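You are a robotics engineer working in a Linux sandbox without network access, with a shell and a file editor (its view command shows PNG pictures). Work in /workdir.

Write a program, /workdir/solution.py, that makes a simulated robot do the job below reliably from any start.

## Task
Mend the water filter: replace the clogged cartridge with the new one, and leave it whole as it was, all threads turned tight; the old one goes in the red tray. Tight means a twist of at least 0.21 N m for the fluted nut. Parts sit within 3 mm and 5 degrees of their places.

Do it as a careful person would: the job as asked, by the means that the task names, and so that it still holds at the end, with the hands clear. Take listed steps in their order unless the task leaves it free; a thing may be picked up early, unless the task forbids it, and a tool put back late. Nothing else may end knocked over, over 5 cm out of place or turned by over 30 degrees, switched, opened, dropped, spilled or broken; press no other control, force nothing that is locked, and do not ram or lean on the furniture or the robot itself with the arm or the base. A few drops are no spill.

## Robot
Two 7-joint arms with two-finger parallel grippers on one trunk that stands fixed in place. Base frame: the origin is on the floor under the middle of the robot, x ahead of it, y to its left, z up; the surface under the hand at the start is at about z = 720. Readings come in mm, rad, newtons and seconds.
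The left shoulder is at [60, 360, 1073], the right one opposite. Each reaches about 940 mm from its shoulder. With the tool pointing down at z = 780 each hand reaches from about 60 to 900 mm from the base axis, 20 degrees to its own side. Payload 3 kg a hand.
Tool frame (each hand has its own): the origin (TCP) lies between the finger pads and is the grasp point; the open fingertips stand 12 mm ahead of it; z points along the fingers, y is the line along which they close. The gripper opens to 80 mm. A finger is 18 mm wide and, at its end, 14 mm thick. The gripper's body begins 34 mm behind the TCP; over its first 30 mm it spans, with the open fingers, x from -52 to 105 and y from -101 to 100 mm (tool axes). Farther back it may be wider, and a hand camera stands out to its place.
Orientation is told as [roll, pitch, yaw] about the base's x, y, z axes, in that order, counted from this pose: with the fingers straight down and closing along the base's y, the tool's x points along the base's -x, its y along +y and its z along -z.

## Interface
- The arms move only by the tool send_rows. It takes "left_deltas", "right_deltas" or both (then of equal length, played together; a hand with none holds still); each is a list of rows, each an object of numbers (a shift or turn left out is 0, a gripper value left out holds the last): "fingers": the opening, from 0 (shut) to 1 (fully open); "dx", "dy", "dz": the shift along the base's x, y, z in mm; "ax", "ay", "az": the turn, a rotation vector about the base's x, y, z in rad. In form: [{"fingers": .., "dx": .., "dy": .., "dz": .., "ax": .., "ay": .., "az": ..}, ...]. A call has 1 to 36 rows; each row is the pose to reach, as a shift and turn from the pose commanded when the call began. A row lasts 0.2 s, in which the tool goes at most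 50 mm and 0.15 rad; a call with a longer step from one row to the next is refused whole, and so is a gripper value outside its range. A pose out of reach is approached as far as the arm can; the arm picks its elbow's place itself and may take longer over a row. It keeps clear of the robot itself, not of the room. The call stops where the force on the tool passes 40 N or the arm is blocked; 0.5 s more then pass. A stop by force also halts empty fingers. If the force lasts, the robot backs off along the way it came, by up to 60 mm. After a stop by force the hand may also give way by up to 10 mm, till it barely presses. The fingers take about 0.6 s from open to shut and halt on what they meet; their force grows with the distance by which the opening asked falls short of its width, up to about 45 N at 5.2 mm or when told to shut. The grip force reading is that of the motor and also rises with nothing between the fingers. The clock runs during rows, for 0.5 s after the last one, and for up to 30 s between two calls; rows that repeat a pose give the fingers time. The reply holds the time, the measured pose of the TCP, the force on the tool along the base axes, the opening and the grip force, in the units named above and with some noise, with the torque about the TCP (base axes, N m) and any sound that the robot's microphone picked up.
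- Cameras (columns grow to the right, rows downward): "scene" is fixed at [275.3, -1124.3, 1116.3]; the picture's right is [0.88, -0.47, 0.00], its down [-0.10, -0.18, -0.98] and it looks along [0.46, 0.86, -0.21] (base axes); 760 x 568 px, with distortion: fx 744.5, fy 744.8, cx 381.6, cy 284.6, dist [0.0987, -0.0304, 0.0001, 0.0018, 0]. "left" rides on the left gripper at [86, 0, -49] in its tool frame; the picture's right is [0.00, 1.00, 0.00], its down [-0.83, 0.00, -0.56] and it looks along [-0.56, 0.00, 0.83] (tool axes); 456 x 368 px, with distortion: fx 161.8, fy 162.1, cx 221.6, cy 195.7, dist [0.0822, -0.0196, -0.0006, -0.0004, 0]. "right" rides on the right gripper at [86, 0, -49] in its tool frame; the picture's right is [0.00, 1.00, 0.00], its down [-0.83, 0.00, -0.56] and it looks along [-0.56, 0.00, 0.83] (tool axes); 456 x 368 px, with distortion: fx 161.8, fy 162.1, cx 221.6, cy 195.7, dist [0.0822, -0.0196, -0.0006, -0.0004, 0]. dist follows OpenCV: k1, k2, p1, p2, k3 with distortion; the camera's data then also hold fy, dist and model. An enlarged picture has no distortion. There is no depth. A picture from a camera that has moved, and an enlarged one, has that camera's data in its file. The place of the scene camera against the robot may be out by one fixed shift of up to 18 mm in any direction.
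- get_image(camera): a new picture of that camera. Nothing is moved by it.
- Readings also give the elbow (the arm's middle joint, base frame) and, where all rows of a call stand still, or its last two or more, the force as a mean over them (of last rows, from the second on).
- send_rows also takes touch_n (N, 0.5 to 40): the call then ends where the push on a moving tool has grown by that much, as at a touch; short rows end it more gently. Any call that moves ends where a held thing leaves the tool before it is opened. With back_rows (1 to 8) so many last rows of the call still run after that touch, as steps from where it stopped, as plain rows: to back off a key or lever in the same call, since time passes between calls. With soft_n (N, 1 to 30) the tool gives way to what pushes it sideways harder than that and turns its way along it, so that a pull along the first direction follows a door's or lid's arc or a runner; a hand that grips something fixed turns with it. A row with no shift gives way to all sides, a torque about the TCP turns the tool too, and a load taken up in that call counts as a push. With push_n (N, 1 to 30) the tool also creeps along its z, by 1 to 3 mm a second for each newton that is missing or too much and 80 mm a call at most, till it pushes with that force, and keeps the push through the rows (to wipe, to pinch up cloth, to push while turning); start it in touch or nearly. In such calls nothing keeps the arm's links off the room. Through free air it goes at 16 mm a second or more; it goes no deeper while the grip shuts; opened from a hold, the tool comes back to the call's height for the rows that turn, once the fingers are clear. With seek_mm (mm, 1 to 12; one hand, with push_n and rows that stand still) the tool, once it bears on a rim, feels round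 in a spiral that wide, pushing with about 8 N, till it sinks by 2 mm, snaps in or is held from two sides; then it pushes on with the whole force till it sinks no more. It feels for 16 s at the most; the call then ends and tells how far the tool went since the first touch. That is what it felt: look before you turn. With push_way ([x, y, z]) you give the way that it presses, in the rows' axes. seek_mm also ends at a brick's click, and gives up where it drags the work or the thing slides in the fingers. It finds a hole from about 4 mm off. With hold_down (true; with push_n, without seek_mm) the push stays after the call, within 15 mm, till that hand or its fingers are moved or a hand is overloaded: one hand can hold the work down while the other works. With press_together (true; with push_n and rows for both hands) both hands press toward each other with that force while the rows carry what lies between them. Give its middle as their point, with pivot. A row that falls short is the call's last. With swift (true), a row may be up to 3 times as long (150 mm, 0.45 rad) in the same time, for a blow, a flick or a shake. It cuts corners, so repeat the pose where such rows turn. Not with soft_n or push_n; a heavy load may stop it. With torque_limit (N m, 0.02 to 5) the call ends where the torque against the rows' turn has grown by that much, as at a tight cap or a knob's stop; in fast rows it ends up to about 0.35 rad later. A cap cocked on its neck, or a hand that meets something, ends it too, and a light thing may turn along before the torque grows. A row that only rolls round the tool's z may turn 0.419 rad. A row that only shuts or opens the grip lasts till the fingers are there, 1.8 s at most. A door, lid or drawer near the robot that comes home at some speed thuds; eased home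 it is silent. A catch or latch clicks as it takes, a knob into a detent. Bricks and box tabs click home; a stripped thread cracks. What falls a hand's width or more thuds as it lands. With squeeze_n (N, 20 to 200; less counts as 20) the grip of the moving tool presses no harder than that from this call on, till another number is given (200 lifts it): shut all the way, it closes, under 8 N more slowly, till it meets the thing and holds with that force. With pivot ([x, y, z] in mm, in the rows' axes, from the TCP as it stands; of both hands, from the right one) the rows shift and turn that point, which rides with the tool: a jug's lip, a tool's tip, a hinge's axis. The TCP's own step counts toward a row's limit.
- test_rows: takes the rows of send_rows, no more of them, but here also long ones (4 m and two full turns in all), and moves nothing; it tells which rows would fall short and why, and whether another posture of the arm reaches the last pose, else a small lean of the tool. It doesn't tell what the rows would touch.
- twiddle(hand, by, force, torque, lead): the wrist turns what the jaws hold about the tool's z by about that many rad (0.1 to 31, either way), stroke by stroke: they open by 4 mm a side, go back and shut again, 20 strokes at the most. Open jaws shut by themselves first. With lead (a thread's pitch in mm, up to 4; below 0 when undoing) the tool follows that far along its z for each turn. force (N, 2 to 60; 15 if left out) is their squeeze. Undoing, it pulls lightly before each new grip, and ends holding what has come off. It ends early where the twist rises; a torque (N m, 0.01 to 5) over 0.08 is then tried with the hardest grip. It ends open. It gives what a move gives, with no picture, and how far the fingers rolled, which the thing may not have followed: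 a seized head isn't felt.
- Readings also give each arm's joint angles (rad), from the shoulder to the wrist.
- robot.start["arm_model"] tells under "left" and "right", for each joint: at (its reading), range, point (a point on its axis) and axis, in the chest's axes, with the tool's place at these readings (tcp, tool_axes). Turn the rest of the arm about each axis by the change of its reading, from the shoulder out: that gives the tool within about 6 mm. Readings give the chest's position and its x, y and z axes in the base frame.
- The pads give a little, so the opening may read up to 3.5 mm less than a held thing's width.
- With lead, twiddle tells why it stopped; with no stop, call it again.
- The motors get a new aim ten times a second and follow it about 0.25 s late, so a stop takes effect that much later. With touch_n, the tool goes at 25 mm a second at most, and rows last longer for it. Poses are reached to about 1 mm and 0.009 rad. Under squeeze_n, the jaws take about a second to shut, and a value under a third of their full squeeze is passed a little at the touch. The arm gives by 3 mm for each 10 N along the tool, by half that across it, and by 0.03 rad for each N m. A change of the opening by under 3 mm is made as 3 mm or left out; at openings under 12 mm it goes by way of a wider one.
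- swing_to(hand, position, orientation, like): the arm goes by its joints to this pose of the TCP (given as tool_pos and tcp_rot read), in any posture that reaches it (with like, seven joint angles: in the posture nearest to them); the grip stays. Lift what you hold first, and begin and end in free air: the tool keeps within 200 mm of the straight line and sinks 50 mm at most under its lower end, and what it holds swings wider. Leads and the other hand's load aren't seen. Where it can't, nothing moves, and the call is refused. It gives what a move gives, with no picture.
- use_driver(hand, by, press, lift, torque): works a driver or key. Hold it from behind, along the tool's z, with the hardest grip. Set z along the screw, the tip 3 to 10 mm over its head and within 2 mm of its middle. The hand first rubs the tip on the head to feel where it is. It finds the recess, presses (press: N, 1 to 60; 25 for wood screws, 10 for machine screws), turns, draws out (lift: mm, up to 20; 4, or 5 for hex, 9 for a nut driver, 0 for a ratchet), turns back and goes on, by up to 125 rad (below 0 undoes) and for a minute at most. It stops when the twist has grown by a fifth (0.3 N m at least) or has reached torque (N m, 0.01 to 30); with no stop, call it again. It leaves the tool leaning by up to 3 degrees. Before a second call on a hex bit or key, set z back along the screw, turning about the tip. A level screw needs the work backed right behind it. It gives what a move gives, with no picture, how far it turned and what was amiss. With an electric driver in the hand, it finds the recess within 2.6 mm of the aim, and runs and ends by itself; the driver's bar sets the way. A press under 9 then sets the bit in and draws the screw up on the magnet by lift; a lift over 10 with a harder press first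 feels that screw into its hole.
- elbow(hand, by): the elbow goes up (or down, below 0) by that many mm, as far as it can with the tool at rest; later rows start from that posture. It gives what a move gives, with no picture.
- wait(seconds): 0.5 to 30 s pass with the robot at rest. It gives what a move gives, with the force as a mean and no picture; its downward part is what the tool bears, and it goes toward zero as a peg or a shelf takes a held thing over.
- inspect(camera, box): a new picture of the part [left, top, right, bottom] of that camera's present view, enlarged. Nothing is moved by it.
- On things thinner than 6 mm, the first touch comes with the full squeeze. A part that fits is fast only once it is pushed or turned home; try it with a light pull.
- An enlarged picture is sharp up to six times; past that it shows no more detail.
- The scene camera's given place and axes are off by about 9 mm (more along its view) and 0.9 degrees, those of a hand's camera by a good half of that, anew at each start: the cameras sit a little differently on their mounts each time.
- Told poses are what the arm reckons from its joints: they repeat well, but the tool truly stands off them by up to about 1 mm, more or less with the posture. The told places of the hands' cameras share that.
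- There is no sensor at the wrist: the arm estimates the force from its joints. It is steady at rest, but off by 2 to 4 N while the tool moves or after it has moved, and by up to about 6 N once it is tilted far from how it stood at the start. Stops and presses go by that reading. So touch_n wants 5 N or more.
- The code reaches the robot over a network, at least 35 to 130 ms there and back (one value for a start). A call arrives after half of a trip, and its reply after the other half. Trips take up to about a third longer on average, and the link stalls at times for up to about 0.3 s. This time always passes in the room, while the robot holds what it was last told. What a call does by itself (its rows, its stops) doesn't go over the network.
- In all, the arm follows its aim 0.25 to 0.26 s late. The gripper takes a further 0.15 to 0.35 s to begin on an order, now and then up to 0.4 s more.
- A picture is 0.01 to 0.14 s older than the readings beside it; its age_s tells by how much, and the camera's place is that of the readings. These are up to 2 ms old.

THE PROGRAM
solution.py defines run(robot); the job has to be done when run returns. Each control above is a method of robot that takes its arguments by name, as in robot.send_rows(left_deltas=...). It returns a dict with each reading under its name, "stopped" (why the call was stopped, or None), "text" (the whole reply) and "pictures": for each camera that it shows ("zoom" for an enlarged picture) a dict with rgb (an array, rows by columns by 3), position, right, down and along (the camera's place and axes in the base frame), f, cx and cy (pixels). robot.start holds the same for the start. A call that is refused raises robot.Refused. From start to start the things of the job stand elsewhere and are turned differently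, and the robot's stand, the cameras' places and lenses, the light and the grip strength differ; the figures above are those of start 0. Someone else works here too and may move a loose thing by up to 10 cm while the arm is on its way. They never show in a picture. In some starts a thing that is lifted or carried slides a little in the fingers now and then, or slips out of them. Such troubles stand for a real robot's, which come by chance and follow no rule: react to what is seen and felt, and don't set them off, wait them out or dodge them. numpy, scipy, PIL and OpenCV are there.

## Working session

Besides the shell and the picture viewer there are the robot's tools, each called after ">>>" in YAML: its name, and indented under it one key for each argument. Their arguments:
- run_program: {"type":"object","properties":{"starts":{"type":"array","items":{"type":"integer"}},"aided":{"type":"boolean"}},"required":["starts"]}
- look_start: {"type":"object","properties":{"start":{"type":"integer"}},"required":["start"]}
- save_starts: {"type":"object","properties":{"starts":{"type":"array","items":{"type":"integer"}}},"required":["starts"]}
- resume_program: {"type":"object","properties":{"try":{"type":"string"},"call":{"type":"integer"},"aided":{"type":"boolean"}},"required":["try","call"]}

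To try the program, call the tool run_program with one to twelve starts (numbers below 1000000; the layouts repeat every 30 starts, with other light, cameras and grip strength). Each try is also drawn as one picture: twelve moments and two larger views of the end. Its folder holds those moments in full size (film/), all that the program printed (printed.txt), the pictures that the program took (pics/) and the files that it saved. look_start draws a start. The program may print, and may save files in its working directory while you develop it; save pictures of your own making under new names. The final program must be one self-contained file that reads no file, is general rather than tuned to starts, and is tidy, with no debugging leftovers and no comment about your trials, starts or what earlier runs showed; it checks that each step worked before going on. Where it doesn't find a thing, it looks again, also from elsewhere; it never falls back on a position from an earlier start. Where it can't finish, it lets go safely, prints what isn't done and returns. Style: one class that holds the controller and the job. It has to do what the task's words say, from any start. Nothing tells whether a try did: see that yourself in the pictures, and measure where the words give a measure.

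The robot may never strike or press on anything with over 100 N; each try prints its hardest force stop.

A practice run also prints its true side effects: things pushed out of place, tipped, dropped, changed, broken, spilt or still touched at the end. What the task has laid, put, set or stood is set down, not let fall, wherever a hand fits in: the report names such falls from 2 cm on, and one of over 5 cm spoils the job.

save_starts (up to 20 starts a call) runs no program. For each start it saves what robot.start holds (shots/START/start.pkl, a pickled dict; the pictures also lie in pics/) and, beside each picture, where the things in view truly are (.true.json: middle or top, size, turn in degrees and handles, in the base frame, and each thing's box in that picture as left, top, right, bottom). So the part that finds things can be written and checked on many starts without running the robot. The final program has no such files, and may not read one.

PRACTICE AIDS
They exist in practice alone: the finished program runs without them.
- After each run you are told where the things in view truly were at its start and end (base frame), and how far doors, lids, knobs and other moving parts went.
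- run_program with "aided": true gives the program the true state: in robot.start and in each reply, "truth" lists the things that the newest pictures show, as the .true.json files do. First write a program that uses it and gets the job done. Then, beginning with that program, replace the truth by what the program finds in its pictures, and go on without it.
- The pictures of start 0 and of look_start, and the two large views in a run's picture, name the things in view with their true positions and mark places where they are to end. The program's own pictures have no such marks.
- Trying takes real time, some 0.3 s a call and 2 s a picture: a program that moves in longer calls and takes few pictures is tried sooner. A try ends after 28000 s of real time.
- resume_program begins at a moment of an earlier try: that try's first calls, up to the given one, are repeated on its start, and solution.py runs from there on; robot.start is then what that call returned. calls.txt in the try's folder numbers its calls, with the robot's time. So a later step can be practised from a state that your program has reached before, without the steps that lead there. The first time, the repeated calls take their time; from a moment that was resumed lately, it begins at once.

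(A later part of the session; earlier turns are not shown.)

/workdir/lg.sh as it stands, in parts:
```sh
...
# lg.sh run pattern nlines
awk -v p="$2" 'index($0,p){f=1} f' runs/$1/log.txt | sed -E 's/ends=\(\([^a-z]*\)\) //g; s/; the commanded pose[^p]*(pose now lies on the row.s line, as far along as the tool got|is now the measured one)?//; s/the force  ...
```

```bash
cd /workdir; sed -n 471,900p dev/job.py
```

```text
    # ---- Planning ----

    def known_balls(self, skip):
        """Balls that stand for the rod, what is on it, and the loose parts but one."""
        balls = [balls_along(self.base + np.outer([40, 75, 110, 135, 158], UP), 7),
                 balls_along(self.base + 25 * level(np.radians(np.arange(0, 360, 45))) + 27 * UP, 12)]
        balls += [part_balls(name, self.base + SEATS[name] * UP, UP) for name in self.stack[1:]]
        if skip in CARTRIDGES:
            balls.append(self.base_balls())
        balls += [part_balls(name, part.spot + foot_offset(name, part.axis), part.axis)
                  for name, part in self.parts.items() if name != skip]
        return np.vstack(balls)

    def base_balls(self):
        rim = self.base + 50 * level(np.radians(np.arange(0, 360, 24))) + 12 * UP
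        inlet = self.base + 80 * level(self.spout + INLET_ANGLE) + 11 * UP
        return np.vstack([balls_along(rim, 17), np.r_[inlet, 10], balls_along(spout_points(self.base, self.spout), 7)])

    def in_tray(self, offsets):
        middle, heading = self.tray
        return middle + np.array(offsets) @ level(heading + np.array([0, np.pi / 2]))

    def obstacles(self, skip, at_rod):
        """Balls for all that the arm has to stay clear of. At the rod, that and what is on it don't count."""
        rim = [(x, y) for x in np.linspace(-72, 72, 9) for y in (-52, 52)]
        rim += [(x, y) for x in (-72, 72) for y in np.linspace(-34, 34, 5)]
        known = self.known_balls(skip)
        if at_rod:
            known = known[np.linalg.norm((known[:, :3] - self.base)[:, :2], axis=1) > 1]
        return np.vstack([known, self.base_balls(), balls_along(self.in_tray(rim) + 23 * UP, 8)])

    def margins(self, hand, name, spots, axis, angles, at_rod=False):
        """The reach and room (mm, 30 at most) left to a hand that holds a part at each of the spots."""
        offset, width = grip_point(name, axis, angles[0])
        tcp, opening = beside(hand, spots, offset), opening_for(name, width)
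        outer, inner = np.minimum(arm_posture(hand, tcp, angles[0])[2:],
                                  arm_posture(hand, tcp + (CRUISE - spots[:, 2:]) * UP, angles[0])[2:])
        floor = 15 * (offset[2] - hand_hang(angles, opening))
        margins = np.minimum(np.minimum(3 * (outer - 3), inner), min(floor, 30))
        open_ = margins > 0
        if open_.any():
            room = arm_room(hand, tcp[open_], angles, opening, self.obstacles(name, at_rod))
            margins[open_] = np.minimum(margins[open_], room)
        return margins

    def grips(self, name, part):
        """The ways to take a part as it rests, each with the hand's angles at which it can then be set down."""
        settings, on_rod = GRIPS[name], name in self.stack
        for hand in SIDES:
            axis = part.axis @ turn(bearing(hand, part.spot) * UP)
            flat, heading, ways = abs(axis[2]) > 0.9, np.arctan2(axis[1], axis[0]), []
            for pitch in np.radians(settings.rod if on_rod else settings.table if axis[2] > 0.9 else [0, 15, 28]):
                if flat:
                    spins = np.radians([0, 30, -30, 60, -60, 90, -90, -150 * SIDES[hand]] if pitch == 0 else [0])
                    ways += [((pitch, spin), [(pitch, end) for end in spins], axis) for spin in spins]
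                    continue
                across = np.arctan2(axis[1], axis[0] * np.cos(pitch) + axis[2] * np.sin(pitch))
                for half in (0, np.pi):
                    start = (pitch, wound(hand, across + half))
                    if abs(start[1] + SIDES[hand] * np.pi / 4) < 2.7:
                        ways.append((start, [start], axis) if pitch else
                                    (start, [(0, wound(hand, half))], axis @ turn(heading * UP)))
            if axis[2] < 0.9 and (flat or abs(heading) < 0.12):
                swing = min(np.arccos(axis[2]), np.pi / 2)
                ways += [((end - swing, 0), [(end, 0)], level(0.0) if flat else UP) for end in np.radians(settings.stood)]
            for start, ends, then in ways:
                margin = self.margins(hand, name, part.spot[None], axis, start, on_rod)[0]
                if margin > 0:
                    yield SimpleNamespace(hand=hand, start=np.array(start), ends=ends, axis=then, margin=margin)

    def final_spots(self, name, site):
        """Where a part may end on the rod or in the tray, and how good each place is."""
        if site == "rod":
            return self.base[None] + SEATS[name] * UP, np.zeros(1)
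        shifts = list(itertools.product((-34, -17, 0, 17, 34), (-14, 0, 14)))
        return self.in_tray(shifts) + TRAY_FLOOR * UP, -0.25 * np.linalg.norm(shifts, axis=1)

    def parking_spots(self, name, axis):
        """Bare places for a part, and how good each is: roomy, near, and out of the cartridges' way."""
        radius, height = size_of(name)
        bare = cv2.morphologyEx(self.bare.astype(np.uint8), cv2.MORPH_CLOSE, np.ones((3, 3)))
        space = 5 * cv2.distanceTransform(np.pad(bare, 1), cv2.DIST_L2, 3)[1:-1, 1:-1][::3, ::3].ravel()
        spots, balls = self.grid[::3, ::3].reshape(-1, 3), self.obstacles(name, False)
        space = np.minimum(space, (np.linalg.norm(spots[:, None, :2] - balls[:, :2], axis=2) - balls[:, 3]).min(1))
        space -= radius if abs(axis[2]) > 0.9 else max(radius, GRIPS[name].balance)
        distance = np.linalg.norm(spots - self.base, axis=1)
        usable = (space > 8) & (distance < 700)
        spots, worth = spots[usable], (0.5 * np.minimum(space, 60) - 0.04 * distance)[usable]
        if name not in CARTRIDGES and self.placed.get("new") != "rod":
            places = [self.base + SEATS["old"] * UP] + [self.parts[n].spot for n in CARTRIDGES if n in self.parts]
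            angles, room = np.radians([45, 0]), np.full(len(spots), 30.0)
            balls = (spots[:, None] + part_balls(name, np.zeros(3), UP)[-1:, :3])[:, 0]
            for hand, place in itertools.product(SIDES, places):
                tcp = beside(hand, place[None], grip_point("new", UP, angles[0])[0])
                if arm_posture(hand, tcp, angles[0])[2] > 0:
                    room = np.minimum(room, [arm_room(hand, tcp, angles, 62, np.r_[ball, radius][None])[0]
                                             if np.linalg.norm(ball - place) < 450 else 30 for ball in balls])
            worth += room
        return spots, worth

    def onward(self, hand, name, spots, axis):
        """The margin of the move that would follow if a part were set down at each of the spots."""
        settings, best = GRIPS[name], np.full(len(spots), -1.0)
        if axis[2] > 0.9:
            site = "tray" if name == "old" else "rod"
            for taker, pitch in itertools.product(SIDES, np.radians(settings.table if name == "old" else settings.rod)):
                there = self.margins(taker, name, self.final_spots(name, site)[0], UP, (pitch, 0), site == "rod").max()
                if there > 0:
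                    best = np.maximum(best, np.minimum(there, self.margins(taker, name, spots, UP, (pitch, 0))))
        elif abs(axis[1]) < 0.1 and axis[0] > -0.1:
            for pitch in np.radians(settings.stood) - min(np.arccos(axis[2]), np.pi / 2):
                best = np.maximum(best, self.margins(hand, name, spots, axis, (pitch, 0)))
        return best

    def best_move(self, name, grip, site, spots, worth, ends):
        """The best spot and hand angles at which to put down a part that is held with this grip."""
        best = SimpleNamespace(merit=-np.inf, margin=-1)
        usual = np.radians(GRIPS[name].rod[0]) if site == "rod" or name in self.stack else 0
        for end in ends:
            margins = self.margins(grip.hand, name, spots, grip.axis, end, site == "rod")
            strain = 20 * abs(end[0] - usual) + 3 * abs(end[1]) + 3 * abs(grip.start[1])
            merits = np.where(margins > 0, worth + comfort(margins) + comfort(grip.margin) - strain, -np.inf)
            if len(spots) and merits.max() > best.merit:
                k = merits.argmax()
                best = SimpleNamespace(grip=grip, site=site, spot=spots[k], angles=np.array(end), merit=merits[k],
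                                       margin=min(margins[k], grip.margin))
        return best

    def direct_moves(self, name, site, grips):
        for grip in grips:
            if site != "table" and grip.axis[2] > 0.9:
                ends = [end for end in grip.ends if site == "tray"
                        or (end[1] == 0 and round(np.degrees(end[0])) in GRIPS[name].rod)]
                yield self.best_move(name, grip, site, *self.final_spots(name, site), ends)

    def table_moves(self, name, grips):
        prospects = {}
        for grip in grips:
            key = (grip.hand, *np.round(grip.axis, 2))
            if key not in prospects:
                spots, worth = self.parking_spots(name, grip.axis)
                onward = self.onward(grip.hand, name, spots, grip.axis)
                far = np.maximum(np.hypot(*from_shoulder(grip.hand, spots).T[:2]) - 680, 0)
                prospects[key] = spots, worth - 0.1 * far + np.where(onward > 0, 300 + comfort(onward), 0)
            spots, worth = prospects[key]
            yield self.best_move(name, grip, "table", spots, worth + 400 * grip.axis[2], grip.ends)

    def plan(self, name, site):
        """A part's next move: to the site if one grip does that well, else to where the next move gets further."""
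        if self.held:
            grips = [self.held.grip]
        else:
            part = self.parts.get(name) or SimpleNamespace(spot=self.base + SEATS[name] * UP, axis=UP)
            ranked = sorted(self.grips(name, part), key=lambda grip: grip.margin - 3 * abs(grip.start[1]))
            grips = list({(grip.hand, grip.start[0], tuple(grip.ends)): grip for grip in ranked}.values())
        none = SimpleNamespace(merit=-np.inf, margin=-1)
        move = max(self.direct_moves(name, site, grips), key=lambda move: move.merit, default=none)
        if move.margin < 8:
            detour = max(self.table_moves(name, grips), key=lambda move: move.merit, default=none)
            if move.margin < 0 or (detour.margin > move.margin + 4 and self.onward(
                    detour.grip.hand, name, detour.spot[None], detour.grip.axis)[0] > move.margin + 4):
                move = detour
        if move.margin < 0:
            raise RuntimeError(f"no hand can move the {LABELS[name]}")
        return move

    # ---- Handling ----

    def has_load(self):
        return abs(self.gap(self.held.grip.hand) - self.held.width) < 6

    def check_load(self):
        if not self.has_load():
            raise RuntimeError(f"the {LABELS[self.held.name]} is not in the fingers")

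    def reach_for(self, name, hand, angles):
        """Looks at a part and brings the open fingers round it. Returns its foot, axis and width."""
        if name in self.stack:
            base = self.view_rod(hand, angles)
            foot = self.sight_on_rod(hand, name, SEATS[name] - 3, SEATS[name] + 12)
            if foot is None:
                foot = self.sight_on_rod(hand, name, SEATS[name] - 3, ROD_TOP)
            if foot is None:
                self.stack.remove(name)
                raise RuntimeError(f"the {LABELS[name]} is not on the rod")
            part = SimpleNamespace(spot=foot, axis=UP)
            top = max(base[2] + ROD_TOP, self.top_of(name, part))
        else:
            self.sight_part(hand, name, angles)
            part = self.parts[name]
            top = self.top_of(name, part)
        offset, width = grip_point(name, part.axis @ turn(bearing(hand, part.spot) * UP), angles[0])
        tcp = beside(hand, part.spot, offset)
        self.move(hand, np.r_[tcp[:2], max(top + 22, tcp[2] + 10)], angles, 80, opening_for(name, width), within=0.4)
        on_shoulder = name == "cap" and part.axis[2] > 0.9
        if self.feel_down(hand, tcp, 4 * on_shoulder, speed=12 if on_shoulder else 25) > 2:
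            raise RuntimeError(f"the hand met something over the {LABELS[name]}")
        if on_shoulder:
            self.move(hand, np.r_[tcp[:2], self.pose(hand)[0][2] + 1], speed=10)
        return part.spot + foot_offset(name, part.axis), part.axis, width

    def take(self, name, grip):
        """Grips a part, unscrewing it if need be, and lifts it clear."""
        hand = grip.hand
        foot, axis, width = self.reach_for(name, hand, grip.start)
        offset = foot - self.pose(hand)[0]
        self.placed.pop(name, None)
        if name == "nut" and name in self.stack:
            self.unscrew(hand)
        else:
            self.set_fingers(hand, 0, squeeze_n=30)
        position, tool = self.pose(hand)
        self.held = SimpleNamespace(name=name, grip=grip, width=width,
                                    foot=offset @ tool, axis=axis @ tool, taken_axis=axis @ tool)
        self.parts.pop(name, None)
        self.stack = [other for other in self.stack if other != name]
        self.check_load()
        self.rise(hand, position[2] + 10, speed=15)
        self.rise(hand, self.cruise_height(hand, grip.start), speed=70)
        self.check_load()

    def unscrew(self, hand):
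        for _ in range(5):
            reply = self.call("twiddle", hand=hand, by=-31, force=25, torque=1.0, lead=-THREAD_PITCH)
            if "come off" in (reply["stopped"] or ""):
                return
        raise RuntimeError("the nut did not come off")

    def run_down(self, hand):
        """Turns the nut down its thread until it bears on the housing."""
        self.reach_for("nut", hand, np.zeros(2))
        for _ in range(4):
            if self.call("twiddle", hand=hand, by=31, force=20, torque=0.18, lead=THREAD_PITCH)["stopped"]:
                return self.let_go(hand, opening_for("nut", GRIPS["nut"].width), self.base[2] + ROD_TOP + 10)
        raise RuntimeError("the nut did not run down its thread")

    def tighten(self, hand):
        """Gives the nut its last twist, bearing down on it so that the filter doesn't turn along."""
        self.reach_for("nut", hand, np.zeros(2))
        self.set_fingers(hand, 0, squeeze_n=200)
        self.call("send_rows", **{f"{hand}_deltas": [{"dz": -1.5, "az": -0.005}, {"dz": -3.0, "az": -0.01}]})
        rows = [{"az": -0.02 * k} for k in range(1, 37)]
        stopped = self.call("send_rows", **{f"{hand}_deltas": rows}, torque_limit=TIGHTENING_TORQUE)["stopped"]
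        self.let_go(hand, opening_for("nut", GRIPS["nut"].width), self.base[2] + ROD_TOP + 5)
        if "torque" not in (stopped or ""):
            raise RuntimeError("the nut did not become tight")

    def let_go(self, hand, opening, top):
        """Opens the fingers and draws them up past the height top."""
        self.set_fingers(hand, opening)
        self.held = None
        self.rise(hand, top + 22, speed=50)

    def set_down(self, name, move):
        """Sets the held part down on the table or in the tray."""
        hand, spot = move.grip.hand, move.spot
        self.travel(hand, beside(hand, spot, grip_point(name, move.grip.axis, move.angles[0])[0]) + 45 * UP, move.angles)
        self.check_load()
        ring = spot + (size_of(name)[0] + 6) * level(bearing(hand, spot) + np.radians(np.arange(80, 281, 10)))
        pic = self.look(hand, mask_load=False)
        seen = in_view(pic, ring)
        if (colour_at(pic, "red" if move.site == "tray" else "table", ring)[seen] < 0.5).sum() > 0.4 * len(ring):
            raise RuntimeError(f"the place for the {LABELS[name]} is not as it was")
        angles = self.gauge_load(move.angles)
        position = self.pose(hand)[0]
        tool = tool_at(hand, position, angles)
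        tcp = np.r_[position[:2], spot[2] + depth_below(name, tool @ self.held.axis) - tool[2] @ self.held.foot]
        self.move(hand, tcp + 12 * UP, angles, speed=50)
        height = self.feel_down(hand, tcp, 7)
        self.check_load()
        if height > 8:
            raise RuntimeError(f"something is in the way of the {LABELS[name]}")
        self.note(name, tcp + tool @ self.held.foot, turn(bearing(hand, position) * UP) @ move.grip.axis)
        self.let_go(hand, opening_for(name, self.held.width), self.top_of(name, self.parts[name]))
        self.sight_part(hand, name, move.angles)

    def slide_down(self, hand, goal, entry):
        """Lowers a part along the rod. At the height entry it meets the tip, and feels for its hole if need be."""
        for force in (7, 12, 20):
            self.glide(hand, goal - 4 * UP, speed=15, touch_n=force)
            self.check_load()
            if self.pose(hand)[0][2] > entry - 2.5:
                self.call("send_rows", **{f"{hand}_deltas": [{}] * 2}, push_n=8, seek_mm=3, push_way=[0, 0, -1])
            position = self.pose(hand)[0]
            if position[2] < goal[2] + 2:
                return True
            goal = np.r_[position[:2], goal[2]]
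        return False

    def thread_on(self, name, move):
        """Lowers the held part over the rod onto its seat; the nut is screwed on."""
        hand, angles = move.grip.hand, move.angles
        seat = THREAD_START if name == "nut" else SEATS[name]
        for _ in range(3):
            aside = beside(hand, self.base, (-10 - 50 * np.sin(angles[0]), -65 * SIDES[hand], 0))
            self.travel(hand, np.r_[aside[:2], self.cruise_height(hand, angles)], angles)
            self.check_load()
            base = self.sight_base(hand)
            angles = self.gauge_load(move.angles)
            tcp = base + seat * UP - tool_at(hand, base, angles) @ self.held.foot
            entry = tcp + (ROD_TOP - seat) * UP
            self.move(hand, entry + 13 * UP, angles, speed=100)
            self.move(hand, entry + 8 * UP, angles, speed=30, within=0.3)
            if self.slide_down(hand, tcp, entry[2]):
                break
            self.rise(hand, entry[2] + 13, speed=30)
        else:
            raise RuntimeError(f"the {LABELS[name]} does not go over the rod")
        self.stack.append(name)
        self.let_go(hand, opening_for(name, self.held.width), base[2] + ROD_TOP + 10)
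        if name == "nut":
            self.run_down(hand)
            self.tighten(hand)
        base = self.view_rod(hand, move.angles)
        foot = self.sight_on_rod(hand, name, SEATS[name] - 3, SEATS[name] + 12)
        if foot is None or abs(foot[2] - base[2] - SEATS[name]) > 2.2:
            raise RuntimeError(f"the {LABELS[name]} is not on its seat")

    # ---- The job ----

    def get_clear(self):
        """After a setback: keeps a part that is still held, opens empty fingers, and lifts the hand."""
        hand = self.working
        if self.held and not self.has_load():
            self.held = None
        if hand:
            if not self.carries(hand):
                self.set_fingers(hand, min(80, max(self.gap(hand) + 10, 50)))
            self.rise(hand, self.cruise_height(hand, self.angles(hand)), speed=50)

    def take_stock(self):
        """Checks the filter and every loose part that has a known place."""
        with contextlib.suppress(RuntimeError):
            self.find_base()
        for name, part in list(self.parts.items()):
            with contextlib.suppress(RuntimeError):
                self.sight_part(self.nearer_hand(part.spot), name, np.zeros(2))
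            if name not in self.parts:
                self.placed.pop(name, None)

    def advance(self, name, site):
        """One move of a part toward the rod, the table or the tray."""
        for other in LABELS:
            if other not in self.stack + list(self.parts) and not self.held:
                self.search(other)
        move = self.plan(name, site)
        if not self.held:
            self.take(name, move.grip)
        (self.thread_on if move.site == "rod" else self.set_down)(name, move)
        if move.grip.axis[2] > 0.9:
            self.placed[name] = move.site

    def prepare(self):
        """Finds the filter and the tray, and calibrates both hand cameras on the filter."""
        self.find_base()
        for hand in sorted(SIDES, key=lambda hand: hand != self.working):
            if not self.mount_errors[hand].any():
                self.calibrate(hand)
        for view in OVERVIEWS:
            if self.tray is None:
                self.overview(view)
        if self.tray is None:
            raise RuntimeError("the red tray was not found")

    def persist(self, step, attempts):
        """Carries out a step; after a setback it takes stock and tries again."""
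        for attempt in range(attempts):
            try:
                if attempt:
                    self.get_clear()
                    self.take_stock()
                return step()
            except RuntimeError as setback:
                last = setback
        raise last

    def bring(self, name, site):
        for _ in range(8):
            if self.placed.get(name) == site:
                return
            self.advance(name, site)
        raise RuntimeError(f"the {LABELS[name]} does not get to the {site}")

    def withdraw(self):
        """Sets down what is still held and draws the hand back."""
        with contextlib.suppress(RuntimeError):
            self.get_clear()
            if self.held:
                self.set_down(self.held.name, self.plan(self.held.name, "table"))
        with contextlib.suppress(RuntimeError):
            if self.working:
                self.park(self.working)

    def mend(self):
        steps = list(STEPS)
        try:
            self.persist(self.prepare, 3)
            while steps:
                self.persist(lambda: self.bring(*steps[0]), 8)
                steps.pop(0)
        except RuntimeError as setback:
            print(f"Stopped: {setback}. Not done:", ", ".join(f"{LABELS[name]} to the {site}" for name, site in steps))
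        self.withdraw()


def run(robot):
    FilterRepair(robot).mend()
```

```bash
cd /workdir; cat dev/debug.py dev/hook.py dev/plan_test.py dev/show.py dev/pk.py; cat /tmp/cfg.py
```

```text
import pickle as _pickle, time as _time, traceback as _tb
np.set_printoptions(precision=1, suppress=True, linewidth=200)
_LOG = open("log.txt", "w", buffering=1)
_S = SimpleNamespace(job=None, n=0, truth={})
_NAMES = {"nut": "fluted nut", "cap": "sealing cap", "housing": "clear filter housing", "old": "clogged cartridge", "new": "new cartridge"}


def _log(*a):
    print(f"[{_S.job.reading.get('clock', 0):.0f}s #{_S.n}]" if _S.job else "", *a, file=_LOG)


def _short(v):
    if isinstance(v, SimpleNamespace):
        return "{" + " ".join(f"{k}={_short(x)}" for k, x in vars(v).items() if k not in ("rgb", "tone", "edges", "clear", "colours")) + "}"
    if isinstance(v, (float, np.floating)):
        return f"{v:.2f}"
    if isinstance(v, np.ndarray) and v.size <= 6:
        return "[" + " ".join(f"{x:.2f}" if abs(x) < 4 else f"{x:.1f}" for x in v.ravel()) + "]"
    if isinstance(v, np.ndarray):
        return f"<{v.shape}>"
    if isinstance(v, (list, tuple)):
        return "(" + ",".join(_short(x) for x in v[:8]) + ")"
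    return str(v)


def _wrap(name):
    f = getattr(FilterRepair, name, None)
    if f is None:
        return

    def g(self, *a, **k):
        quiet = name in ("plan", "feel_down", "gauge_load", "slide_down")
        if not quiet:
            _log(name, _short(a))
        try:
            r = f(self, *a, **k)
        except RuntimeError as e:
            if not getattr(e, "seen", 0):
                e.seen = 1
                _log("!!", name, e)
                print(f"{self.reading['clock']:.0f}s #{_S.n} {name}: {e}")
            raise
        if quiet:
            _log(name, _short(a[1:] if name == "candidates" else a), "->", _short(r), _short(self.held) if name == "gauge_load" else "")
        return r
    setattr(FilterRepair, name, g)


for _n in ("take", "set_down", "thread_on", "plan", "search", "calibrate", "feel_down", "gauge_load", "bring", "identify", "tighten", "take_stock", "find_base", "get_clear", "sight_part", "withdraw", "slide_down"):
    _wrap(_n)
_call = FilterRepair.call


def _dbg_call(self, control, **k):
    _S.job = self
    r = _call(self, control, **k)
    _S.n += 1
    for t in r.get("truth") or []:
        if "centre" in t and control in ("inspect", "get_image"):
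            old = _S.truth.get(t["name"])
            new = (t["centre"], t["tilt"], t["yaw"])
            if old is None or np.abs(np.subtract(old[0], new[0])).max() > 0.5 or abs(old[1] - new[1]) > 0.5 or abs(old[2] - new[2]) > 2:
                _log("   truth", t["name"], *new)
            _S.truth[t["name"]] = new
    h = k.get("hand") or ("left" if "left_deltas" in k else "right")
    if control == "twiddle" or r.get("stopped") or "seek_mm" in k:
        _log("  ", control, {a: b for a, b in k.items() if "deltas" not in a}, "STOP", r.get("stopped"), "pos", r[h + "_tool_pos"], "F", r[h + "_ft_force"], "T", r[h + "_ft_torque"], "gap", r[h + "_finger_gap"],
             [l for l in r["text"].split("\n") if l.startswith(("fingers rolled", "strokes", "sound", "micro", "heard"))])
    extra = [l for l in r["text"].split("\n") if not l.startswith(("left", "right", "clock", "chest", "stop", "fingers rolled", "strokes"))]
    if extra and control not in ("inspect", "get_image"):
        _log("   text", extra)
    if control == "send_rows":
        q = r[h + "_joint angles"]
        if abs(q[4]) > 0.5 or q[5] < -0.56 or abs(q[2]) > 0.6:
            _log("   posture", h, q, r[h + "_tool_pos"], r[h + "_elbow"])
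    return r


FilterRepair.call = _dbg_call
_fit, _solve, _look = fit_shape, solve_mount, FilterRepair.look


def _dbg_look(self, *a, **k):
    pic = _look(self, *a, **k)
    pic.n = _S.n
    _pickle.dump({k: v for k, v in vars(pic).items() if k not in ("tone", "edges", "clear")} | {"truth": dict(_S.truth)}, open(f"p{_S.n:03d}.pkl", "wb"))
    return pic


FilterRepair.look = _dbg_look


def fit_shape(pic, shape, foot, axis, shift, *a, **k):
    r = _fit(pic, shape, foot, axis, shift, *a, **k)
    if shift[0] != 25:
        what = [n for n, s in SHAPES.items() if s is shape] or ["stack"]
        _log(f"   fit p{pic.n:03d}", what[-1], "foot", _short(r.foot), "d", _short(r.foot - foot), f"lean {np.degrees(np.arccos(min(1, r.axis[2]))):.1f} score {r.score:.2f}")
        im = cv2.resize(pic.rgb[..., ::-1], None, fx=1.5, fy=1.5, interpolation=cv2.INTER_CUBIC)
        if r.score > 0:
            P, S, o, c, _ = edge_terms(pic, shape, r.foot, r.axis, 0.6)
            for u, oo, cc in zip(project(pic, P), o, c):
                cv2.circle(im, tuple(int(x) for x in (u + .5) * 1.5), 1, (0, 255, 0) if cc > .015 and abs(oo) < .4 else (0, 0, 255), -1)
        cv2.putText(im, f"{what[-1]} {r.score:.2f}", (4, 40), 0, 0.7, (0, 255, 255), 2)
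        cv2.imwrite(f"f{pic.n:03d}.jpg", im)
    return r


def solve_mount(pics, shape, foot):
    r = _solve(pics, shape, foot)
    _log("   mount", _short(r[0][:3]), _short(np.degrees(r[0][3:])), "foot", _short(r[1]), _short(r[2]))
    return r


_run = run


def run(robot):
    try:
        _run(robot)
    except Exception:
        _log(_tb.format_exc())
        print(_tb.format_exc()[-300:])
    _log("END")
    import os
    _log(os.getcwd())


import os as _os, random as _random
_START = int(_os.getcwd().split("start")[-1])
_R = _random.Random(_START * 7 + _SEED)
_inner = FilterRepair.call
_count = {}


def _hook_call(self, control, **k):
    key = next((a for a in k if a.endswith("_deltas")), None)
    if control == "send_rows" and self.held and key.startswith(self.held.grip.hand) and "touch_n" not in k:
        rows = k[key]
        last = rows[-1]
        if np.linalg.norm([last.get(a, 0) for a in ("dx", "dy", "dz")]) > 40:
            tag = (self.held.name, "on" if self.placed.get("old") == "tray" else "off")
            _count[tag] = _count.get(tag, 0) + 1
            spec = _DROPS.get(_START, {}).get(tag)
            if spec and spec[0] == _count[tag]:
                n = max(1, int(spec[1] * len(rows)))
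                rows = [dict(r) for r in rows[:n + 2]]
                rows[max(0, n - 3)]["fingers"] = min(1, (self.held.width + 12) / 80)
                rows += [dict(rows[-1], fingers=min(1, (self.held.width + 12) / 80))] * 2
                _inner(self, control, **{key: rows[:36]})
                r = _inner(self, control, **{key: [{"fingers": 0.0}] * 2})
                _log("   FORCED DROP", tag, spec, r[key[:-7] + "_tool_pos"], r[key[:-7] + "_finger_gap"])
                r = dict(r, stopped="the held thing left the tool")
                return r
    return _inner(self, control, **k)


FilterRepair.call = _hook_call
_gauge = FilterRepair.gauge_load


def _hook_gauge(self, angles):
    r = _gauge(self, angles)
    bias = _BIAS.get(_START)
    if bias and self.placed.get("old") == "tray":
        self.held.foot = self.held.foot + np.array([bias[0], bias[1], 0]) @ (attitude(0.0, *angles) @ np.diag([1, 1, 1]))
    return r


FilterRepair.gauge_load = _hook_gauge
from pk import *
from kin import truth
from scipy.spatial.transform import Rotation as Rot
def startpics(s):
    d=pickle.load(open(f'/workdir/shots/{s}/start.pkl','rb')); o=[]
    for h in('left','right'):
        p=dict(d['pictures'][h]); K=np.array([[p['f'],0,p['cx']],[0,p['fy'],p['cy']],[0,0,1]]); K2=K.copy(); K2[1,1]=p['f']
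        p['rgb']=cv2.undistort(p['rgb'],K,p['dist'],None,K2)
        o.append(V.make_picture(p,np.array(d[h+'_tool_pos']),Rot.from_euler('xyz',d[h+'_tcp_rot']).as_matrix()@V.FINGERS_DOWN,V.hand_boxes(80),np.zeros(6)))
    return o
def world(s):
    T=truth(s); j=V.FilterRepair.__new__(V.FilterRepair)
    j.grid=V.table_grid(V.WORK_CENTRE,V.WORK_HALF,5); j.pics=startpics(s)
    j.bare=np.any([(V.colour_at(p,'table',j.grid)>.5)&V.in_view(p,j.grid) for p in j.pics],axis=0)
    f=lambda n,k='centre':np.r_[T[n][k][:2],720.]
    j.base=f('fluted nut'); j.spout=np.radians(T['fluted nut']['yaw']+40); j.tray=(f('scrap','top'),np.radians(T['scrap']['yaw']))
    j.stack=['base','old','cap','housing','nut']; j.parts={'new':NS(spot=f('new cartridge'),axis=V.UP)}; j.held=None; j.placed={}
    return j
def step(j,name,site,out):
    for _ in range(6):
        m=j.plan(name,site); g=m.grip
        j.stack=[n for n in j.stack if n!=name]; j.parts.pop(name,None)
        if m.site=='rod': j.stack.append(name)
        else: j.parts[name]=NS(spot=m.spot,axis=V.turn(V.bearing(g.hand,m.spot)*V.UP)@g.axis)
        mm=j.margins(g.hand,name,m.spot[None],g.axis,m.angles,m.site=='rod')[0]
        d=np.degrees(np.r_[g.start,m.angles]).round().astype(int)
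        out.append(f"{name[:3]}>{m.site[:2]}:{g.hand[0].upper()}{d[0]}"+(f"s{d[1]}" if d[1] else '')+(f">{d[2]}" if d[2]!=d[0] else '')+(f"e{d[3]}" if d[3] else '')+(f"m{min(g.margin,mm):.0f}" if min(g.margin,mm)<20 else ''))
        if g.axis[2]>.9:
            j.placed[name]=m.site
            if m.site==site: return
    raise RuntimeError('loop')
if __name__=='__main__':
  for s in range(30):
    j=world(s); out=[]; t=time.time(); feet=j.grid.reshape(-1,3)
    sc=np.max([V.disc_score(p,feet) for p in j.pics],axis=0); far=np.linalg.norm(feet-j.base,axis=1)>60
    out.append(f"disc {sc[~far].max():.2f}/{sc[far].max():.2f} {np.linalg.norm(feet[(sc*~far).argmax()]-j.base):.0f}")
    try:
      for name,site in V.STEPS: step(j,name,site,out)
    except RuntimeError as e: out.append('FAIL '+str(e))
    print(s,' '.join(out),round(time.time()-t,1),flush=True)
from pk import *
# show.py out run:n run:n ...   (prefix f for the overlay)
ims=[]
for a in sys.argv[2:]:
    r,n=a.split(':')
    if n[0]=='f': im=cv2.imread(f'/workdir/runs/{r}/f{int(n[1:]):03d}.jpg')
    else:
        d=pickle.load(open(f'/workdir/runs/{r}/p{int(n):03d}.pkl','rb')); im=cv2.resize(d['rgb'][...,::-1],None,fx=1.5,fy=1.5,interpolation=cv2.INTER_CUBIC)
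        im=np.ascontiguousarray(im); cv2.putText(im,a[4:],(4,20),0,0.6,(0,255,255),1)
    ims.append(cv2.resize(im,(684,552)))
while len(ims)%3 and len(ims)>3: ims.append(ims[0]*0)
rows=[np.hstack(ims[i:i+3]) for i in range(0,len(ims),3)]
im=np.vstack(rows); 
cv2.imwrite(sys.argv[1],cv2.resize(im,None,fx=.85,fy=.85,interpolation=cv2.INTER_AREA))
import sys,pickle,glob,json,time,numpy as np,cv2
sys.path[:0]=['/workdir','/workdir/dev']
from types import SimpleNamespace as NS
from mont import mont
G={}; exec(open('/workdir/dev/vis.py').read()+open('/workdir/dev/job.py').read(),G); V=NS(**G)
np.set_printoptions(precision=1,suppress=True,linewidth=200)
def load(f):
    d=pickle.load(open(f,'rb'))
    raw=dict(rgb=d['rgb'],f=d['f'],cx=d['centre'][0],cy=d['centre'][1],position=d['eye'],right=d['axes'][0],down=d['axes'][1],along=d['axes'][2])
    p=V.make_picture(raw,d['tcp'],d['tool'],d['boxes'],np.zeros(6)); p.truth=d['truth']; return p
def colours(p):
    m=V.colour_maps(p); im=np.zeros(p.rgb.shape,np.float32)
    for k,c in dict(table=(90,90,90),pale=(255,255,255),black=(0,255,0),blue=(255,80,0),brown=(0,160,255),red=(0,0,255)).items(): im+=m[k][...,None]*np.array(c)
    return np.clip(im,0,255).astype(np.uint8)*(p.clear>0)[...,None]

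_SEED = 0
_BIAS = {1: (1.5, 0), 3: (-1.5, 1), 4: (0, -2.2), 6: (2, 1.5)}
_DROPS = {
 8: {("nut", "off"): (1, 0.7), ("new", "on"): (1, 0.6)},
 10: {("cap", "off"): (2, 0.7), ("housing", "on"): (1, 0.6)},
 12: {("housing", "off"): (2, 0.8), ("cap", "on"): (2, 0.3)},
 14: {("old", "off"): (2, 0.4), ("nut", "on"): (2, 0.4)},
 15: {("nut", "off"): (2, 0.5), ("new", "on"): (2, 0.4)},
 16: {("cap", "off"): (2, 0.3), ("new", "on"): (3, 0.5)},
}
```

```bash
cd /workdir; for s in 1 3 6; do echo "== $s"; grep -n "seek_mm\|slide_down\|!!" runs/014_start$s/log.txt | sed -E 's/; the commanded pose.*(pos \[)/ \1/' | cut -c1-330; done
```

```text
== 1
104:[450s #161] slide_down (left,[708.9 16.6 825.7],961.67) -> True 
114:[464s #172] !! sight_part the sealing cap is not where it was
121:[493s #187] !! sight_part a move of the right hand failed (stopped in row 2 (right hand): the force on the tool passed its limit at 53 N (the readings are from after the stop); the commanded pose is now the measured one)
205:[563s #232] slide_down (left,[713.1 14.6 855.7],906.69) -> True 
239:[602s #255] slide_down (left,[714.6 15.3 868.1],1004.12) -> True 
274:[637s #278] slide_down (right,[714.0 12.0 893.8],898.30) -> True 
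== 3
104:[433s #156] slide_down (left,[752.8 -39.5 823.7],959.72) -> True 
121:[478s #184]    send_rows {'push_n': 8, 'seek_mm': 3, 'push_way': [0, 0, -1]} STOP stopped in row 2 (right hand): it sank and bears again, or is held from two sides pos [752.4, -41.4, 854.8] F [-2.2, -0.4, 0.3] T [0.09, -0.15, -0.11] gap 21.3 []
123:[478s #184] slide_down (right,[754.3 -41.0 855.1],906.14) -> True 
141:[521s #210] slide_down (right,[756.4 -42.4 868.6],1004.61) -> False 
150:[545s #222] slide_down (right,[755.6 -41.7 868.8],1004.77) -> False 
157:[571s #235] slide_down (right,[755.5 -41.3 868.5],1004.53) -> True 
174:[608s #260]    send_rows {'push_n': 8, 'seek_mm': 3, 'push_way': [0, 0, -1]} STOP stopped in row 2 (right hand): it sank and bears again, or is held from two sides pos [753.4, -40.4, 893.8] F [-4.6, -1.6, 1.6] T [-0.09, -0.14, 0.0] gap 27.3 []
176:[608s #260] slide_down (right,[755.8 -41.0 894.2],898.72) -> True 
== 6
101:[436s #152] slide_down (left,[739.8 118.6 825.6],961.60) -> True 
119:[480s #181]    send_rows {'push_n': 8, 'seek_mm': 3, 'push_way': [0, 0, -1]} STOP stopped in row 2 (left hand): it sank and bears again, or is held from two sides pos [745.8, 118.1, 855.0] F [1.2, 0.3, -1.4] T [-0.17, 0.1, 0.14] gap 22.8 []
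121:[480s #181] slide_down (left,[743.2 117.4 855.7],906.67) -> True 
136:[522s #204] slide_down (left,[744.1 117.3 870.4],1006.38) -> True 
152:[560s #229]    send_rows {'push_n': 8, 'seek_mm': 3, 'push_way': [0, 0, -1]} STOP stopped in row 2 (left hand): it sank and bears again, or is held from two sides pos [746.0, 118.0, 893.3] F [-3.0, 2.0, 1.0] T [-0.24, 0.17, 0.06] gap 28.9 []
154:[560s #229] slide_down (left,[743.5 117.5 893.5],898.00) -> True 
168:[755s #254] !! tighten the nut did not become tight
194:[1040s #293]    send_rows {'push_n': 8, 'seek_mm': 3, 'push_way': [0, 0, -1]} STOP stopped in row 2 (left hand): it sank and bears again, or is held from two sides pos [745.8, 118.4, 893.3] F [-3.0, 2.1, -0.3] T [-0.23, -0.16, 0.19] gap 27.3 []
196:[1040s #293] slide_down (left,[742.8 117.6 893.4],897.93) -> True 
```

```bash
cd /workdir; for s in 12 14 15; do echo "== $s"; grep -n "FORCED\|!!" runs/014_start$s/log.txt | cut -c1-230; done
```

```text
== 12
53:[313s #83]    FORCED DROP ('housing', 'off') (2, 0.8) [660.0, -249.8, 1019.3] 0.0
54:[313s #83] !! set_down a move of the right hand failed (the held thing left the tool)
64:[348s #102] !! sight_part a move of the right hand failed (stopped in row 2 (right hand): the force on the tool passed its limit at 58 N (the readings are from after the stop); the commanded pose is now the measured one)
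283:[581s #246]    FORCED DROP ('cap', 'on') (2, 0.3) [706.6, -36.8, 917.4] 0.0
284:[581s #246] !! thread_on a move of the right hand failed (the held thing left the tool)
299:[600s #258] !! sight_part a move of the right hand failed (stopped in row 7 (right hand): the force on the tool passed its limit at 40 N (the readings are from after the stop); the commanded pose is now the measured one)
443:[754s #349] !! thread_on the housing does not go over the rod
== 14
81:[395s #127]    FORCED DROP ('old', 'off') (2, 0.4) [780.2, -152.6, 974.9] 0.0
82:[395s #127] !! set_down a move of the right hand failed (the held thing left the tool)
90:[418s #141] !! sight_part the new cartridge is not where it was
189:[660s #285]    FORCED DROP ('nut', 'on') (2, 0.4) [731.1, 49.6, 912.4] 0.0
190:[660s #285] !! thread_on a move of the left hand failed (the held thing left the tool)
== 15
37:[271s #62]    FORCED DROP ('nut', 'off') (2, 0.5) [648.1, -113.4, 912.6] 0.0
38:[271s #62] !! set_down a move of the right hand failed (the held thing left the tool)
145:[481s #188]    FORCED DROP ('new', 'on') (2, 0.4) [724.8, 26.8, 975.5] 0.0
146:[481s #188] !! thread_on a move of the left hand failed (the held thing left the tool)
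154:[497s #200] !! sight_part the fluted nut is not where it was
```

```bash
cd /workdir; sed -n 104,122p runs/014_start1/log.txt | sed -E 's/; the commanded pose.*(pos \[)/ \1/' | cut -c1-250; echo; sed -n 128,160p runs/014_start3/log.txt | sed -E 's/; the commanded pose.*(pos \[)/ \1/; s/grip=\{[^}]*\}//' | cut -c1-250; echo; sed -n 146,200p runs/014_start6/log.txt | sed -E 's/; the commanded pose.*(pos \[)/ \1/; s/grip=\{[^}]*\}//' | cut -c1-280
```

```text
[450s #161] slide_down (left,[708.9 16.6 825.7],961.67) -> True 
[458s #167]    truth new cartridge [715.0, 14.0, 790.0] 0 -116.0
[458s #167]    fit p167 stack foot [715.8 13.9 720.1] d [0.71 0.03 0.15] lean 0.0 score 0.73
[458s #168]    fit p168 new foot [715.9 13.8 748.1] d [0.20 -0.05 -4.4] lean 0.0 score 0.93
[458s #168] bring (cap,rod)
[458s #168] plan (cap,rod) -> {grip={hand=left start=[0.00 0.00] ends=((0.00,0.00),(0.00,0.52),(0.00,-0.52),(0.00,1.05),(0.00,-1.05),(0.00,1.57),(0.00,-1.57),(0.00,-2.62)) axis=[0.00 0.00 1.00] margin=30.00} site=rod spot=[715.8 13.9 833.0] angles=[0
[458s #168] take (cap,{hand=left start=[0.00 0.00] ends=((0.00,0.00),(0.00,0.52),(0.00,-0.52),(0.00,1.05),(0.00,-1.05),(0.00,1.57),(0.00,-1.57),(0.00,-2.62)) axis=[0.00 0.00 1.00] margin=30.00})
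[458s #168] sight_part (left,cap,[0.00 0.00])
[464s #172]    truth sealing cap [720.0, 170.0, 727.0] 0 -56.0
[464s #172]    fit p172 cap foot [648.2 143.5 720.1] d [4.1 3.78 0.33] lean 0.0 score 0.23
[464s #172] !! sight_part the sealing cap is not where it was
[464s #172] get_clear ()
[469s #174] take_stock ()
[469s #174] find_base ()
[482s #183] sight_part (right,nut,[0.00 0.00])
[493s #187]    send_rows {} STOP stopped in row 2 (right hand): the force on the tool passed its limit at 53 N (the readings are from after the stop) pos [590.4, -40.9, 787.4] F [0.6, -0.3, 0.0] T [0.16, 0.1, 0.13] gap 79.9 []
[493s #187]    text ['stops so far: 1, the hardest at 53 N']
[493s #187] !! sight_part a move of the right hand failed (stopped in row 2 (right hand): the force on the tool passed its limit at 53 N (the readings are from after the stop); the commanded pose is now the measured one)
[493s #187] sight_part (right,housing,[0.00 0.00])

[483s #189] plan (housing,rod) -> { site=rod spot=[753.5 -40.8 748.0] angles=[0.00 0.00] merit=160.00 margin=30.00} 
[483s #189] take (housing,{hand=right start=[0.00 0.00] ends=((0.00,0.00),(0.00,0.52),(0.00,-0.52),(0.00,1.05),(0.00,-1.05),(0.00,1.57),(0.00,-1.57),(0.00,2.62)) axis=[0.00 0.00 1.00] margin=30.00})
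[483s #189] sight_part (right,housing,[0.00 0.00])
[488s #192]    fit p192 housing foot [584.9 -386.4 720.1] d [0.04 -0.19 0.26] lean 0.0 score 0.77
[492s #195] feel_down (right,[584.9 -386.4 841.6],0) -> -0.54 
[499s #198] thread_on (housing,{ site=rod spot=[753.5 -40.8 748.0] angles=[0.00 0.00] merit=160.00 margin=30.00})
[504s #201]    truth clear filter housing [718.0, 15.0, 961.0] 1 -49.0
[504s #201]    fit p201 stack foot [753.8 -40.6 719.7] d [0.31 0.25 -0.28] lean 0.0 score 0.59
[504s #202]    fit p202 housing foot [716.3 15.3 898.7] d [-0.46 0.25 0.06] lean 0.9 score 0.80
[504s #202] gauge_load ([0.00 0.00]) -> [0.00 0.00] {name=housing  width=34 foot=[0.18 1.74 120.9] axis=[-0.00 -0.02 -1.00] taken_axis=[-0.00 -0.01 -1.00]}
[518s #208]    send_rows {'touch_n': 7} STOP stopped in row 15 (right hand): the force on the tool changed by as much as was asked pos [755.8, -41.9, 902.8] F [-2.3, 1.7, -0.3] T [-0.19, -0.23, 0.08] gap 33.0 []
[519s #209]    send_rows {'touch_n': 12} STOP stopped in row 5 (right hand): the force on the tool changed by as much as was asked pos [756.1, -41.6, 902.3] F [-2.2, 1.9, 0.8] T [-0.04, -0.09, 0.03] gap 33.0 []
[521s #210]    send_rows {'touch_n': 20} STOP stopped in row 6 (right hand): the force on the tool changed by as much as was asked pos [754.4, -40.7, 900.1] F [-5.9, 1.6, 0.4] T [-0.1, 0.07, 0.05] gap 33.0 []
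[521s #210] slide_down (right,[756.4 -42.4 868.6],1004.61) -> False 
[528s #214]    truth new cartridge [754.0, -41.0, 790.0] 0 82.0
[528s #214]    truth clear filter housing [716.0, 13.0, 961.0] 3 -49.0
[528s #214]    fit p214 stack foot [753.3 -41.2 720.0] d [-0.45 -0.61 0.02] lean 0.0 score 0.56
[528s #215]    fit p215 housing foot [713.2 11.0 898.7] d [-2.31 -4.0 0.35] lean 2.8 score 0.81
[528s #215] gauge_load ([0.00 0.00]) -> [0.04 0.00] {name=housing  width=34 foot=[5.7 0.38 120.6] axis=[-0.05 -0.00 -1.00] taken_axis=[-0.00 -0.01 -1.00]}
[542s #220]    send_rows {'touch_n': 7} STOP stopped in row 15 (right hand): the force on the tool changed by as much as was asked pos [755.3, -41.4, 902.2] F [-1.0, -0.7, -0.3] T [0.22, -0.09, 0.13] gap 33.0 []
[543s #221]    send_rows {'touch_n': 12} STOP stopped in row 4 (right hand): the force on the tool changed by as much as was asked pos [755.0, -41.3, 901.8] F [-4.1, -1.0, 1.2] T [0.2, -0.11, 0.07] gap 33.0 []
[545s #222]    send_rows {'touch_n': 20} STOP stopped in row 6 (right hand): the force on the tool changed by as much as was asked pos [753.9, -41.1, 899.3] F [-4.2, -1.2, -1.4] T [0.28, -0.01, 0.09] gap 33.0 []
[545s #222] slide_down (right,[755.6 -41.7 868.8],1004.77) -> False 
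[552s #226]    truth clear filter housing [716.0, 13.0, 960.0] 1 -49.0
[552s #226]    fit p226 stack foot [753.3 -41.2 719.9] d [-0.08 -0.04 -0.09] lean 0.0 score 0.57
[552s #227]    fit p227 housing foot [714.4 11.9 898.1] d [1.17 -0.86 0.22] lean 0.5 score 0.83
[552s #227] gauge_load ([0.00 0.00]) -> [0.05 0.00] {name=housing  width=34 foot=[6.5 0.05 120.4] axis=[-0.05 -0.00 -1.00] taken_axis=[-0.00 -0.01 -1.00]}
[566s #233]    send_rows {'touch_n': 7} STOP stopped in row 15 (right hand): the force on the tool changed by as much as was asked pos [754.5, -41.6, 901.7] F [-4.6, 0.1, -0.3] T [0.19, -0.41, 0.0] gap 33.0 []
[567s #234]    send_rows {'touch_n': 12} STOP stopped in row 4 (right hand): the force on the tool changed by as much as was asked pos [755.0, -41.7, 902.2] F [-5.2, 0.0, 0.5] T [0.08, -0.37, -0.01] gap 33.0 []
[571s #235] slide_down (right,[755.5 -41.3 868.5],1004.53) -> True 
[577s #240]    truth sealing cap [754.0, -40.0, 840.0] 0 -44.0
[577s #240]    truth clear filter housing [755.0, -40.0, 810.0] 0 -54.0
[577s #240]    fit p240 stack foot [754.1 -41.1 719.7] d [0.87 0.17 -0.28] lean 0.0 score 0.56

[544s #219] thread_on (nut,{ site=rod spot=[746.0 118.3 872.0] angles=[0.00 0.00] merit=160.00 margin=30.00})
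[546s #222]    truth fluted nut [715.0, 61.0, 907.0] 0 -107.0
[546s #222]    fit p222 stack foot [746.0 118.2 719.4] d [-0.02 -0.10 -0.59] lean 0.0 score 0.63
[546s #223]    fit p223 nut foot [715.5 60.7 897.9] d [0.32 -0.01 0.05] lean 0.3 score 0.94
[546s #223] gauge_load ([0.00 0.00]) -> [0.00 0.00] {name=nut  width=30 foot=[-0.07 0.01 14.6] axis=[-0.01 0.00 -1.00] taken_axis=[-0.00 0.00 -1.00]}
[554s #228]    send_rows {'touch_n': 7} STOP stopped in row 6 (left hand): the force on the tool changed by as much as was asked pos [744.0, 116.9, 898.2] F [0.5, 1.2, -1.2] T [-0.1, 0.09, 0.1] gap 29.0 []
[560s #229]    send_rows {'push_n': 8, 'seek_mm': 3, 'push_way': [0, 0, -1]} STOP stopped in row 2 (left hand): it sank and bears again, or is held from two sides pos [746.0, 118.0, 893.3] F [-3.0, 2.0, 1.0] T [-0.24, 0.17, 0.06] gap 28.9 []
[560s #229]    text ['the left tool went since the first touch: [0.6, 0.6, -3.2]']
[560s #229] slide_down (left,[743.5 117.5 893.5],898.00) -> True 
[565s #233]    truth fluted nut [746.0, 118.0, 888.0] 0 -99.0
[565s #233]    fit p233 stack foot [745.8 118.0 718.8] d [-0.21 -0.17 -1.23] lean 0.0 score 0.52
[565s #234]    fit p234 nut foot [745.9 118.0 879.0] d [0.14 -0.01 2.49] lean 0.0 score 0.93
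[570s #238] feel_down (left,[745.9 118.0 894.0],0) -> 0.21 
[638s #239]    twiddle {'hand': 'left', 'by': 31, 'force': 20, 'torque': 0.18, 'lead': 1.25} STOP None pos [746.0, 117.9, 890.5] F [0.8, 0.0, -1.0] T [-0.05, 0.07, 0.05] gap 45.5 ['fingers rolled: 19.373', 'strokes: 7']
[701s #240]    twiddle {'hand': 'left', 'by': 31, 'force': 20, 'torque': 0.18, 'lead': 1.25} STOP None pos [745.9, 118.2, 886.8] F [-0.8, 0.7, -0.8] T [-0.14, -0.04, 0.05] gap 44.5 ['fingers rolled: 15.708', 'strokes: 6']
[726s #241]    twiddle {'hand': 'left', 'by': 31, 'force': 20, 'torque': 0.18, 'lead': 1.25} STOP the twist at the wrist rose to the torque asked for pos [746.1, 118.1, 886.1] F [0.7, 1.6, -2.1] T [-0.16, 0.14, -0.11] gap 43.0 ['fingers rolled: 2.356', 'strokes: 3']
[729s #243] tighten (left)
[733s #245]    truth sealing cap [745.0, 118.0, 840.0] 0 -104.0
[733s #245]    truth fluted nut [746.0, 118.0, 880.0] 0 -102.0
[733s #245]    fit p245 stack foot [745.5 118.5 719.8] d [-0.26 0.43 -0.20] lean 0.0 score 0.54
[733s #246]    fit p246 nut foot [745.7 118.3 871.6] d [0.19 -0.16 -4.9] lean 0.0 score 0.93
[738s #249] feel_down (left,[745.7 118.3 886.6],0) -> -0.12 
[755s #254] !! tighten the nut did not become tight
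[755s #254] get_clear ()
[756s #255] take_stock ()
[756s #255] find_base ()
[759s #257]    truth fluted nut [746.0, 118.0, 880.0] 0 -126.0
[770s #264] sight_part (right,old,[0.00 0.00])
[779s #268]    fit p268 new foot [722.9 -151.1 724.2] d [0.17 0.12 0.09] lean 0.0 score 0.89
[779s #268] bring (nut,rod)
[779s #268] plan (nut,rod) -> { site=rod spot=[746.1 118.4 872.0] angles=[0.00 0.00] merit=160.00 margin=30.00} 
[779s #268] take (nut,{hand=left start=[0.00 0.00] ends=((0.00,0.00),(0.00,0.52),(0.00,-0.52),(0.00,1.05),(0.00,-1.05),(0.00,1.57),(0.00,-1.57),(0.00,-2.62)) axis=[0.00 0.00 1.00] margin=30.00})
[788s #272]    fit p272 stack foot [745.9 118.2 719.7] d [-0.25 -0.15 -0.34] lean 0.0 score 0.52
[788s #273]    fit p273 nut foot [746.1 118.1 871.4] d [0.22 -0.06 -5.1] lean 0.0 score 0.92
[794s #277] feel_down (left,[746.1 118.1 886.4],0) -> -0.27 
[860s #278]    twiddle {'hand': 'left', 'by': -31, 'force': 25, 'torque': 1.0, 'lead': -1.25} STOP None pos [746.3, 118.0, 887.9] F [0.7, 0.9, 0.2] T [-0.13, 0.33, 0.06] gap 44.5 ['fingers rolled: -11.345', 'strokes: 7']
[922s #279]    twiddle {'hand': 'left', 'by': -31, 'force': 25, 'torque': 1.0, 'lead': -1.25} STOP None pos [746.1, 117.6, 890.0] F [0.8, 2.0, -1.9] T [-0.21, 0.18, 0.01] gap 42.5 ['fingers rolled: -12.566', 'strokes: 5']
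[985s #280]    twiddle {'hand': 'left', 'by': -31, 'force': 25, 'torque': 1.0, 'lead': -1.25} STOP None pos [746.1, 118.1, 892.5] F [1.6, 1.6, -1.7] T [-0.2, 0.27, 0.06] gap 42.5 ['fingers rolled: -12.566', 'strokes: 5']
[1017s #281]    twiddle {'hand': 'left', 'by': -31, 'force': 25, 'torque': 1.0, 'lead': -1.25} STOP it has come off its thread and is still held pos [746.0, 118.5, 898.9] F [2.8, 2.5, -1.2] T [-0.11, 0.36, -0.07] gap 27.6 ['fingers rolled: -6.283', 'strokes: 3']
[1019s #283] thread_on (nut,{ site=rod spot=[746.1 118.4 872.0] angles=[0.00 0.00] merit=160.00 margin=30.00})
[1024s #286]    truth water filter base [754.0, 95.0, 802.0] 0 -104.0
[1024s #286]    truth new cartridge [747.0, 117.0, 790.0] 0 -147.0
[1024s #286]    truth sealing cap [746.0, 118.0, 840.0] 0 -103.0
[1024s #286]    truth fluted nut [716.0, 59.0, 908.0] 1 -92.0
[1024s #286]    fit p286 stack foot [745.9 118.1 719.6] d [-0.04 -0.07 -0.36] lean 0.0 score 0.64
[1024s #287]    fit p287 nut foot [715.8 59.2 898.8] d [0.64 0.24 0.36] lean 1.5 score 0.95
[1024s #287] gauge_load ([0.00 0.00]) -> [0.03 0.00] {name=nut  width=30 foot=[-0.24 0.01 14.4] axis=[-0.03 -0.00 -1.00] taken_axis=[0.01 -0.01 -1.00]}
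[1032s #292]    send_rows {'touch_n': 7} STOP stopped in row 7 (left hand): the force on the tool changed by as much as was asked pos [742.8, 117.7, 897.8] F [0.5, 3.0, -1.9] T [-0.37, 0.1, 0.04] gap 27.3 []
[1040s #293]    send_rows {'push_n': 8, 'seek_mm': 3, 'push_way': [0, 0, -1]} STOP stopped in row 2 (left hand): it sank and bears again, or is held from two sides pos [745.8, 118.4, 893.3] F [-3.0, 2.1, -0.3] T [-0.23, -0.16, 0.19] gap 27.3 []
[1040s #293]    text ['the left tool went since the first touch: [2.4, 0.7, -4.5]']
[1040s #293] slide_down (left,[742.8 117.6 893.4],897.93) -> True 
[1044s #297]    truth new cartridge [746.0, 117.0, 790.0] 0 -147.0
[1044s #297]    truth sealing cap [745.0, 118.0, 840.0] 0 -103.0
[1044s #297]    truth clear filter housing [746.0, 118.0, 810.0] 0 -104.0
[1044s #297]    truth fluted nut [746.0, 118.0, 888.0] 0 -87.0
```

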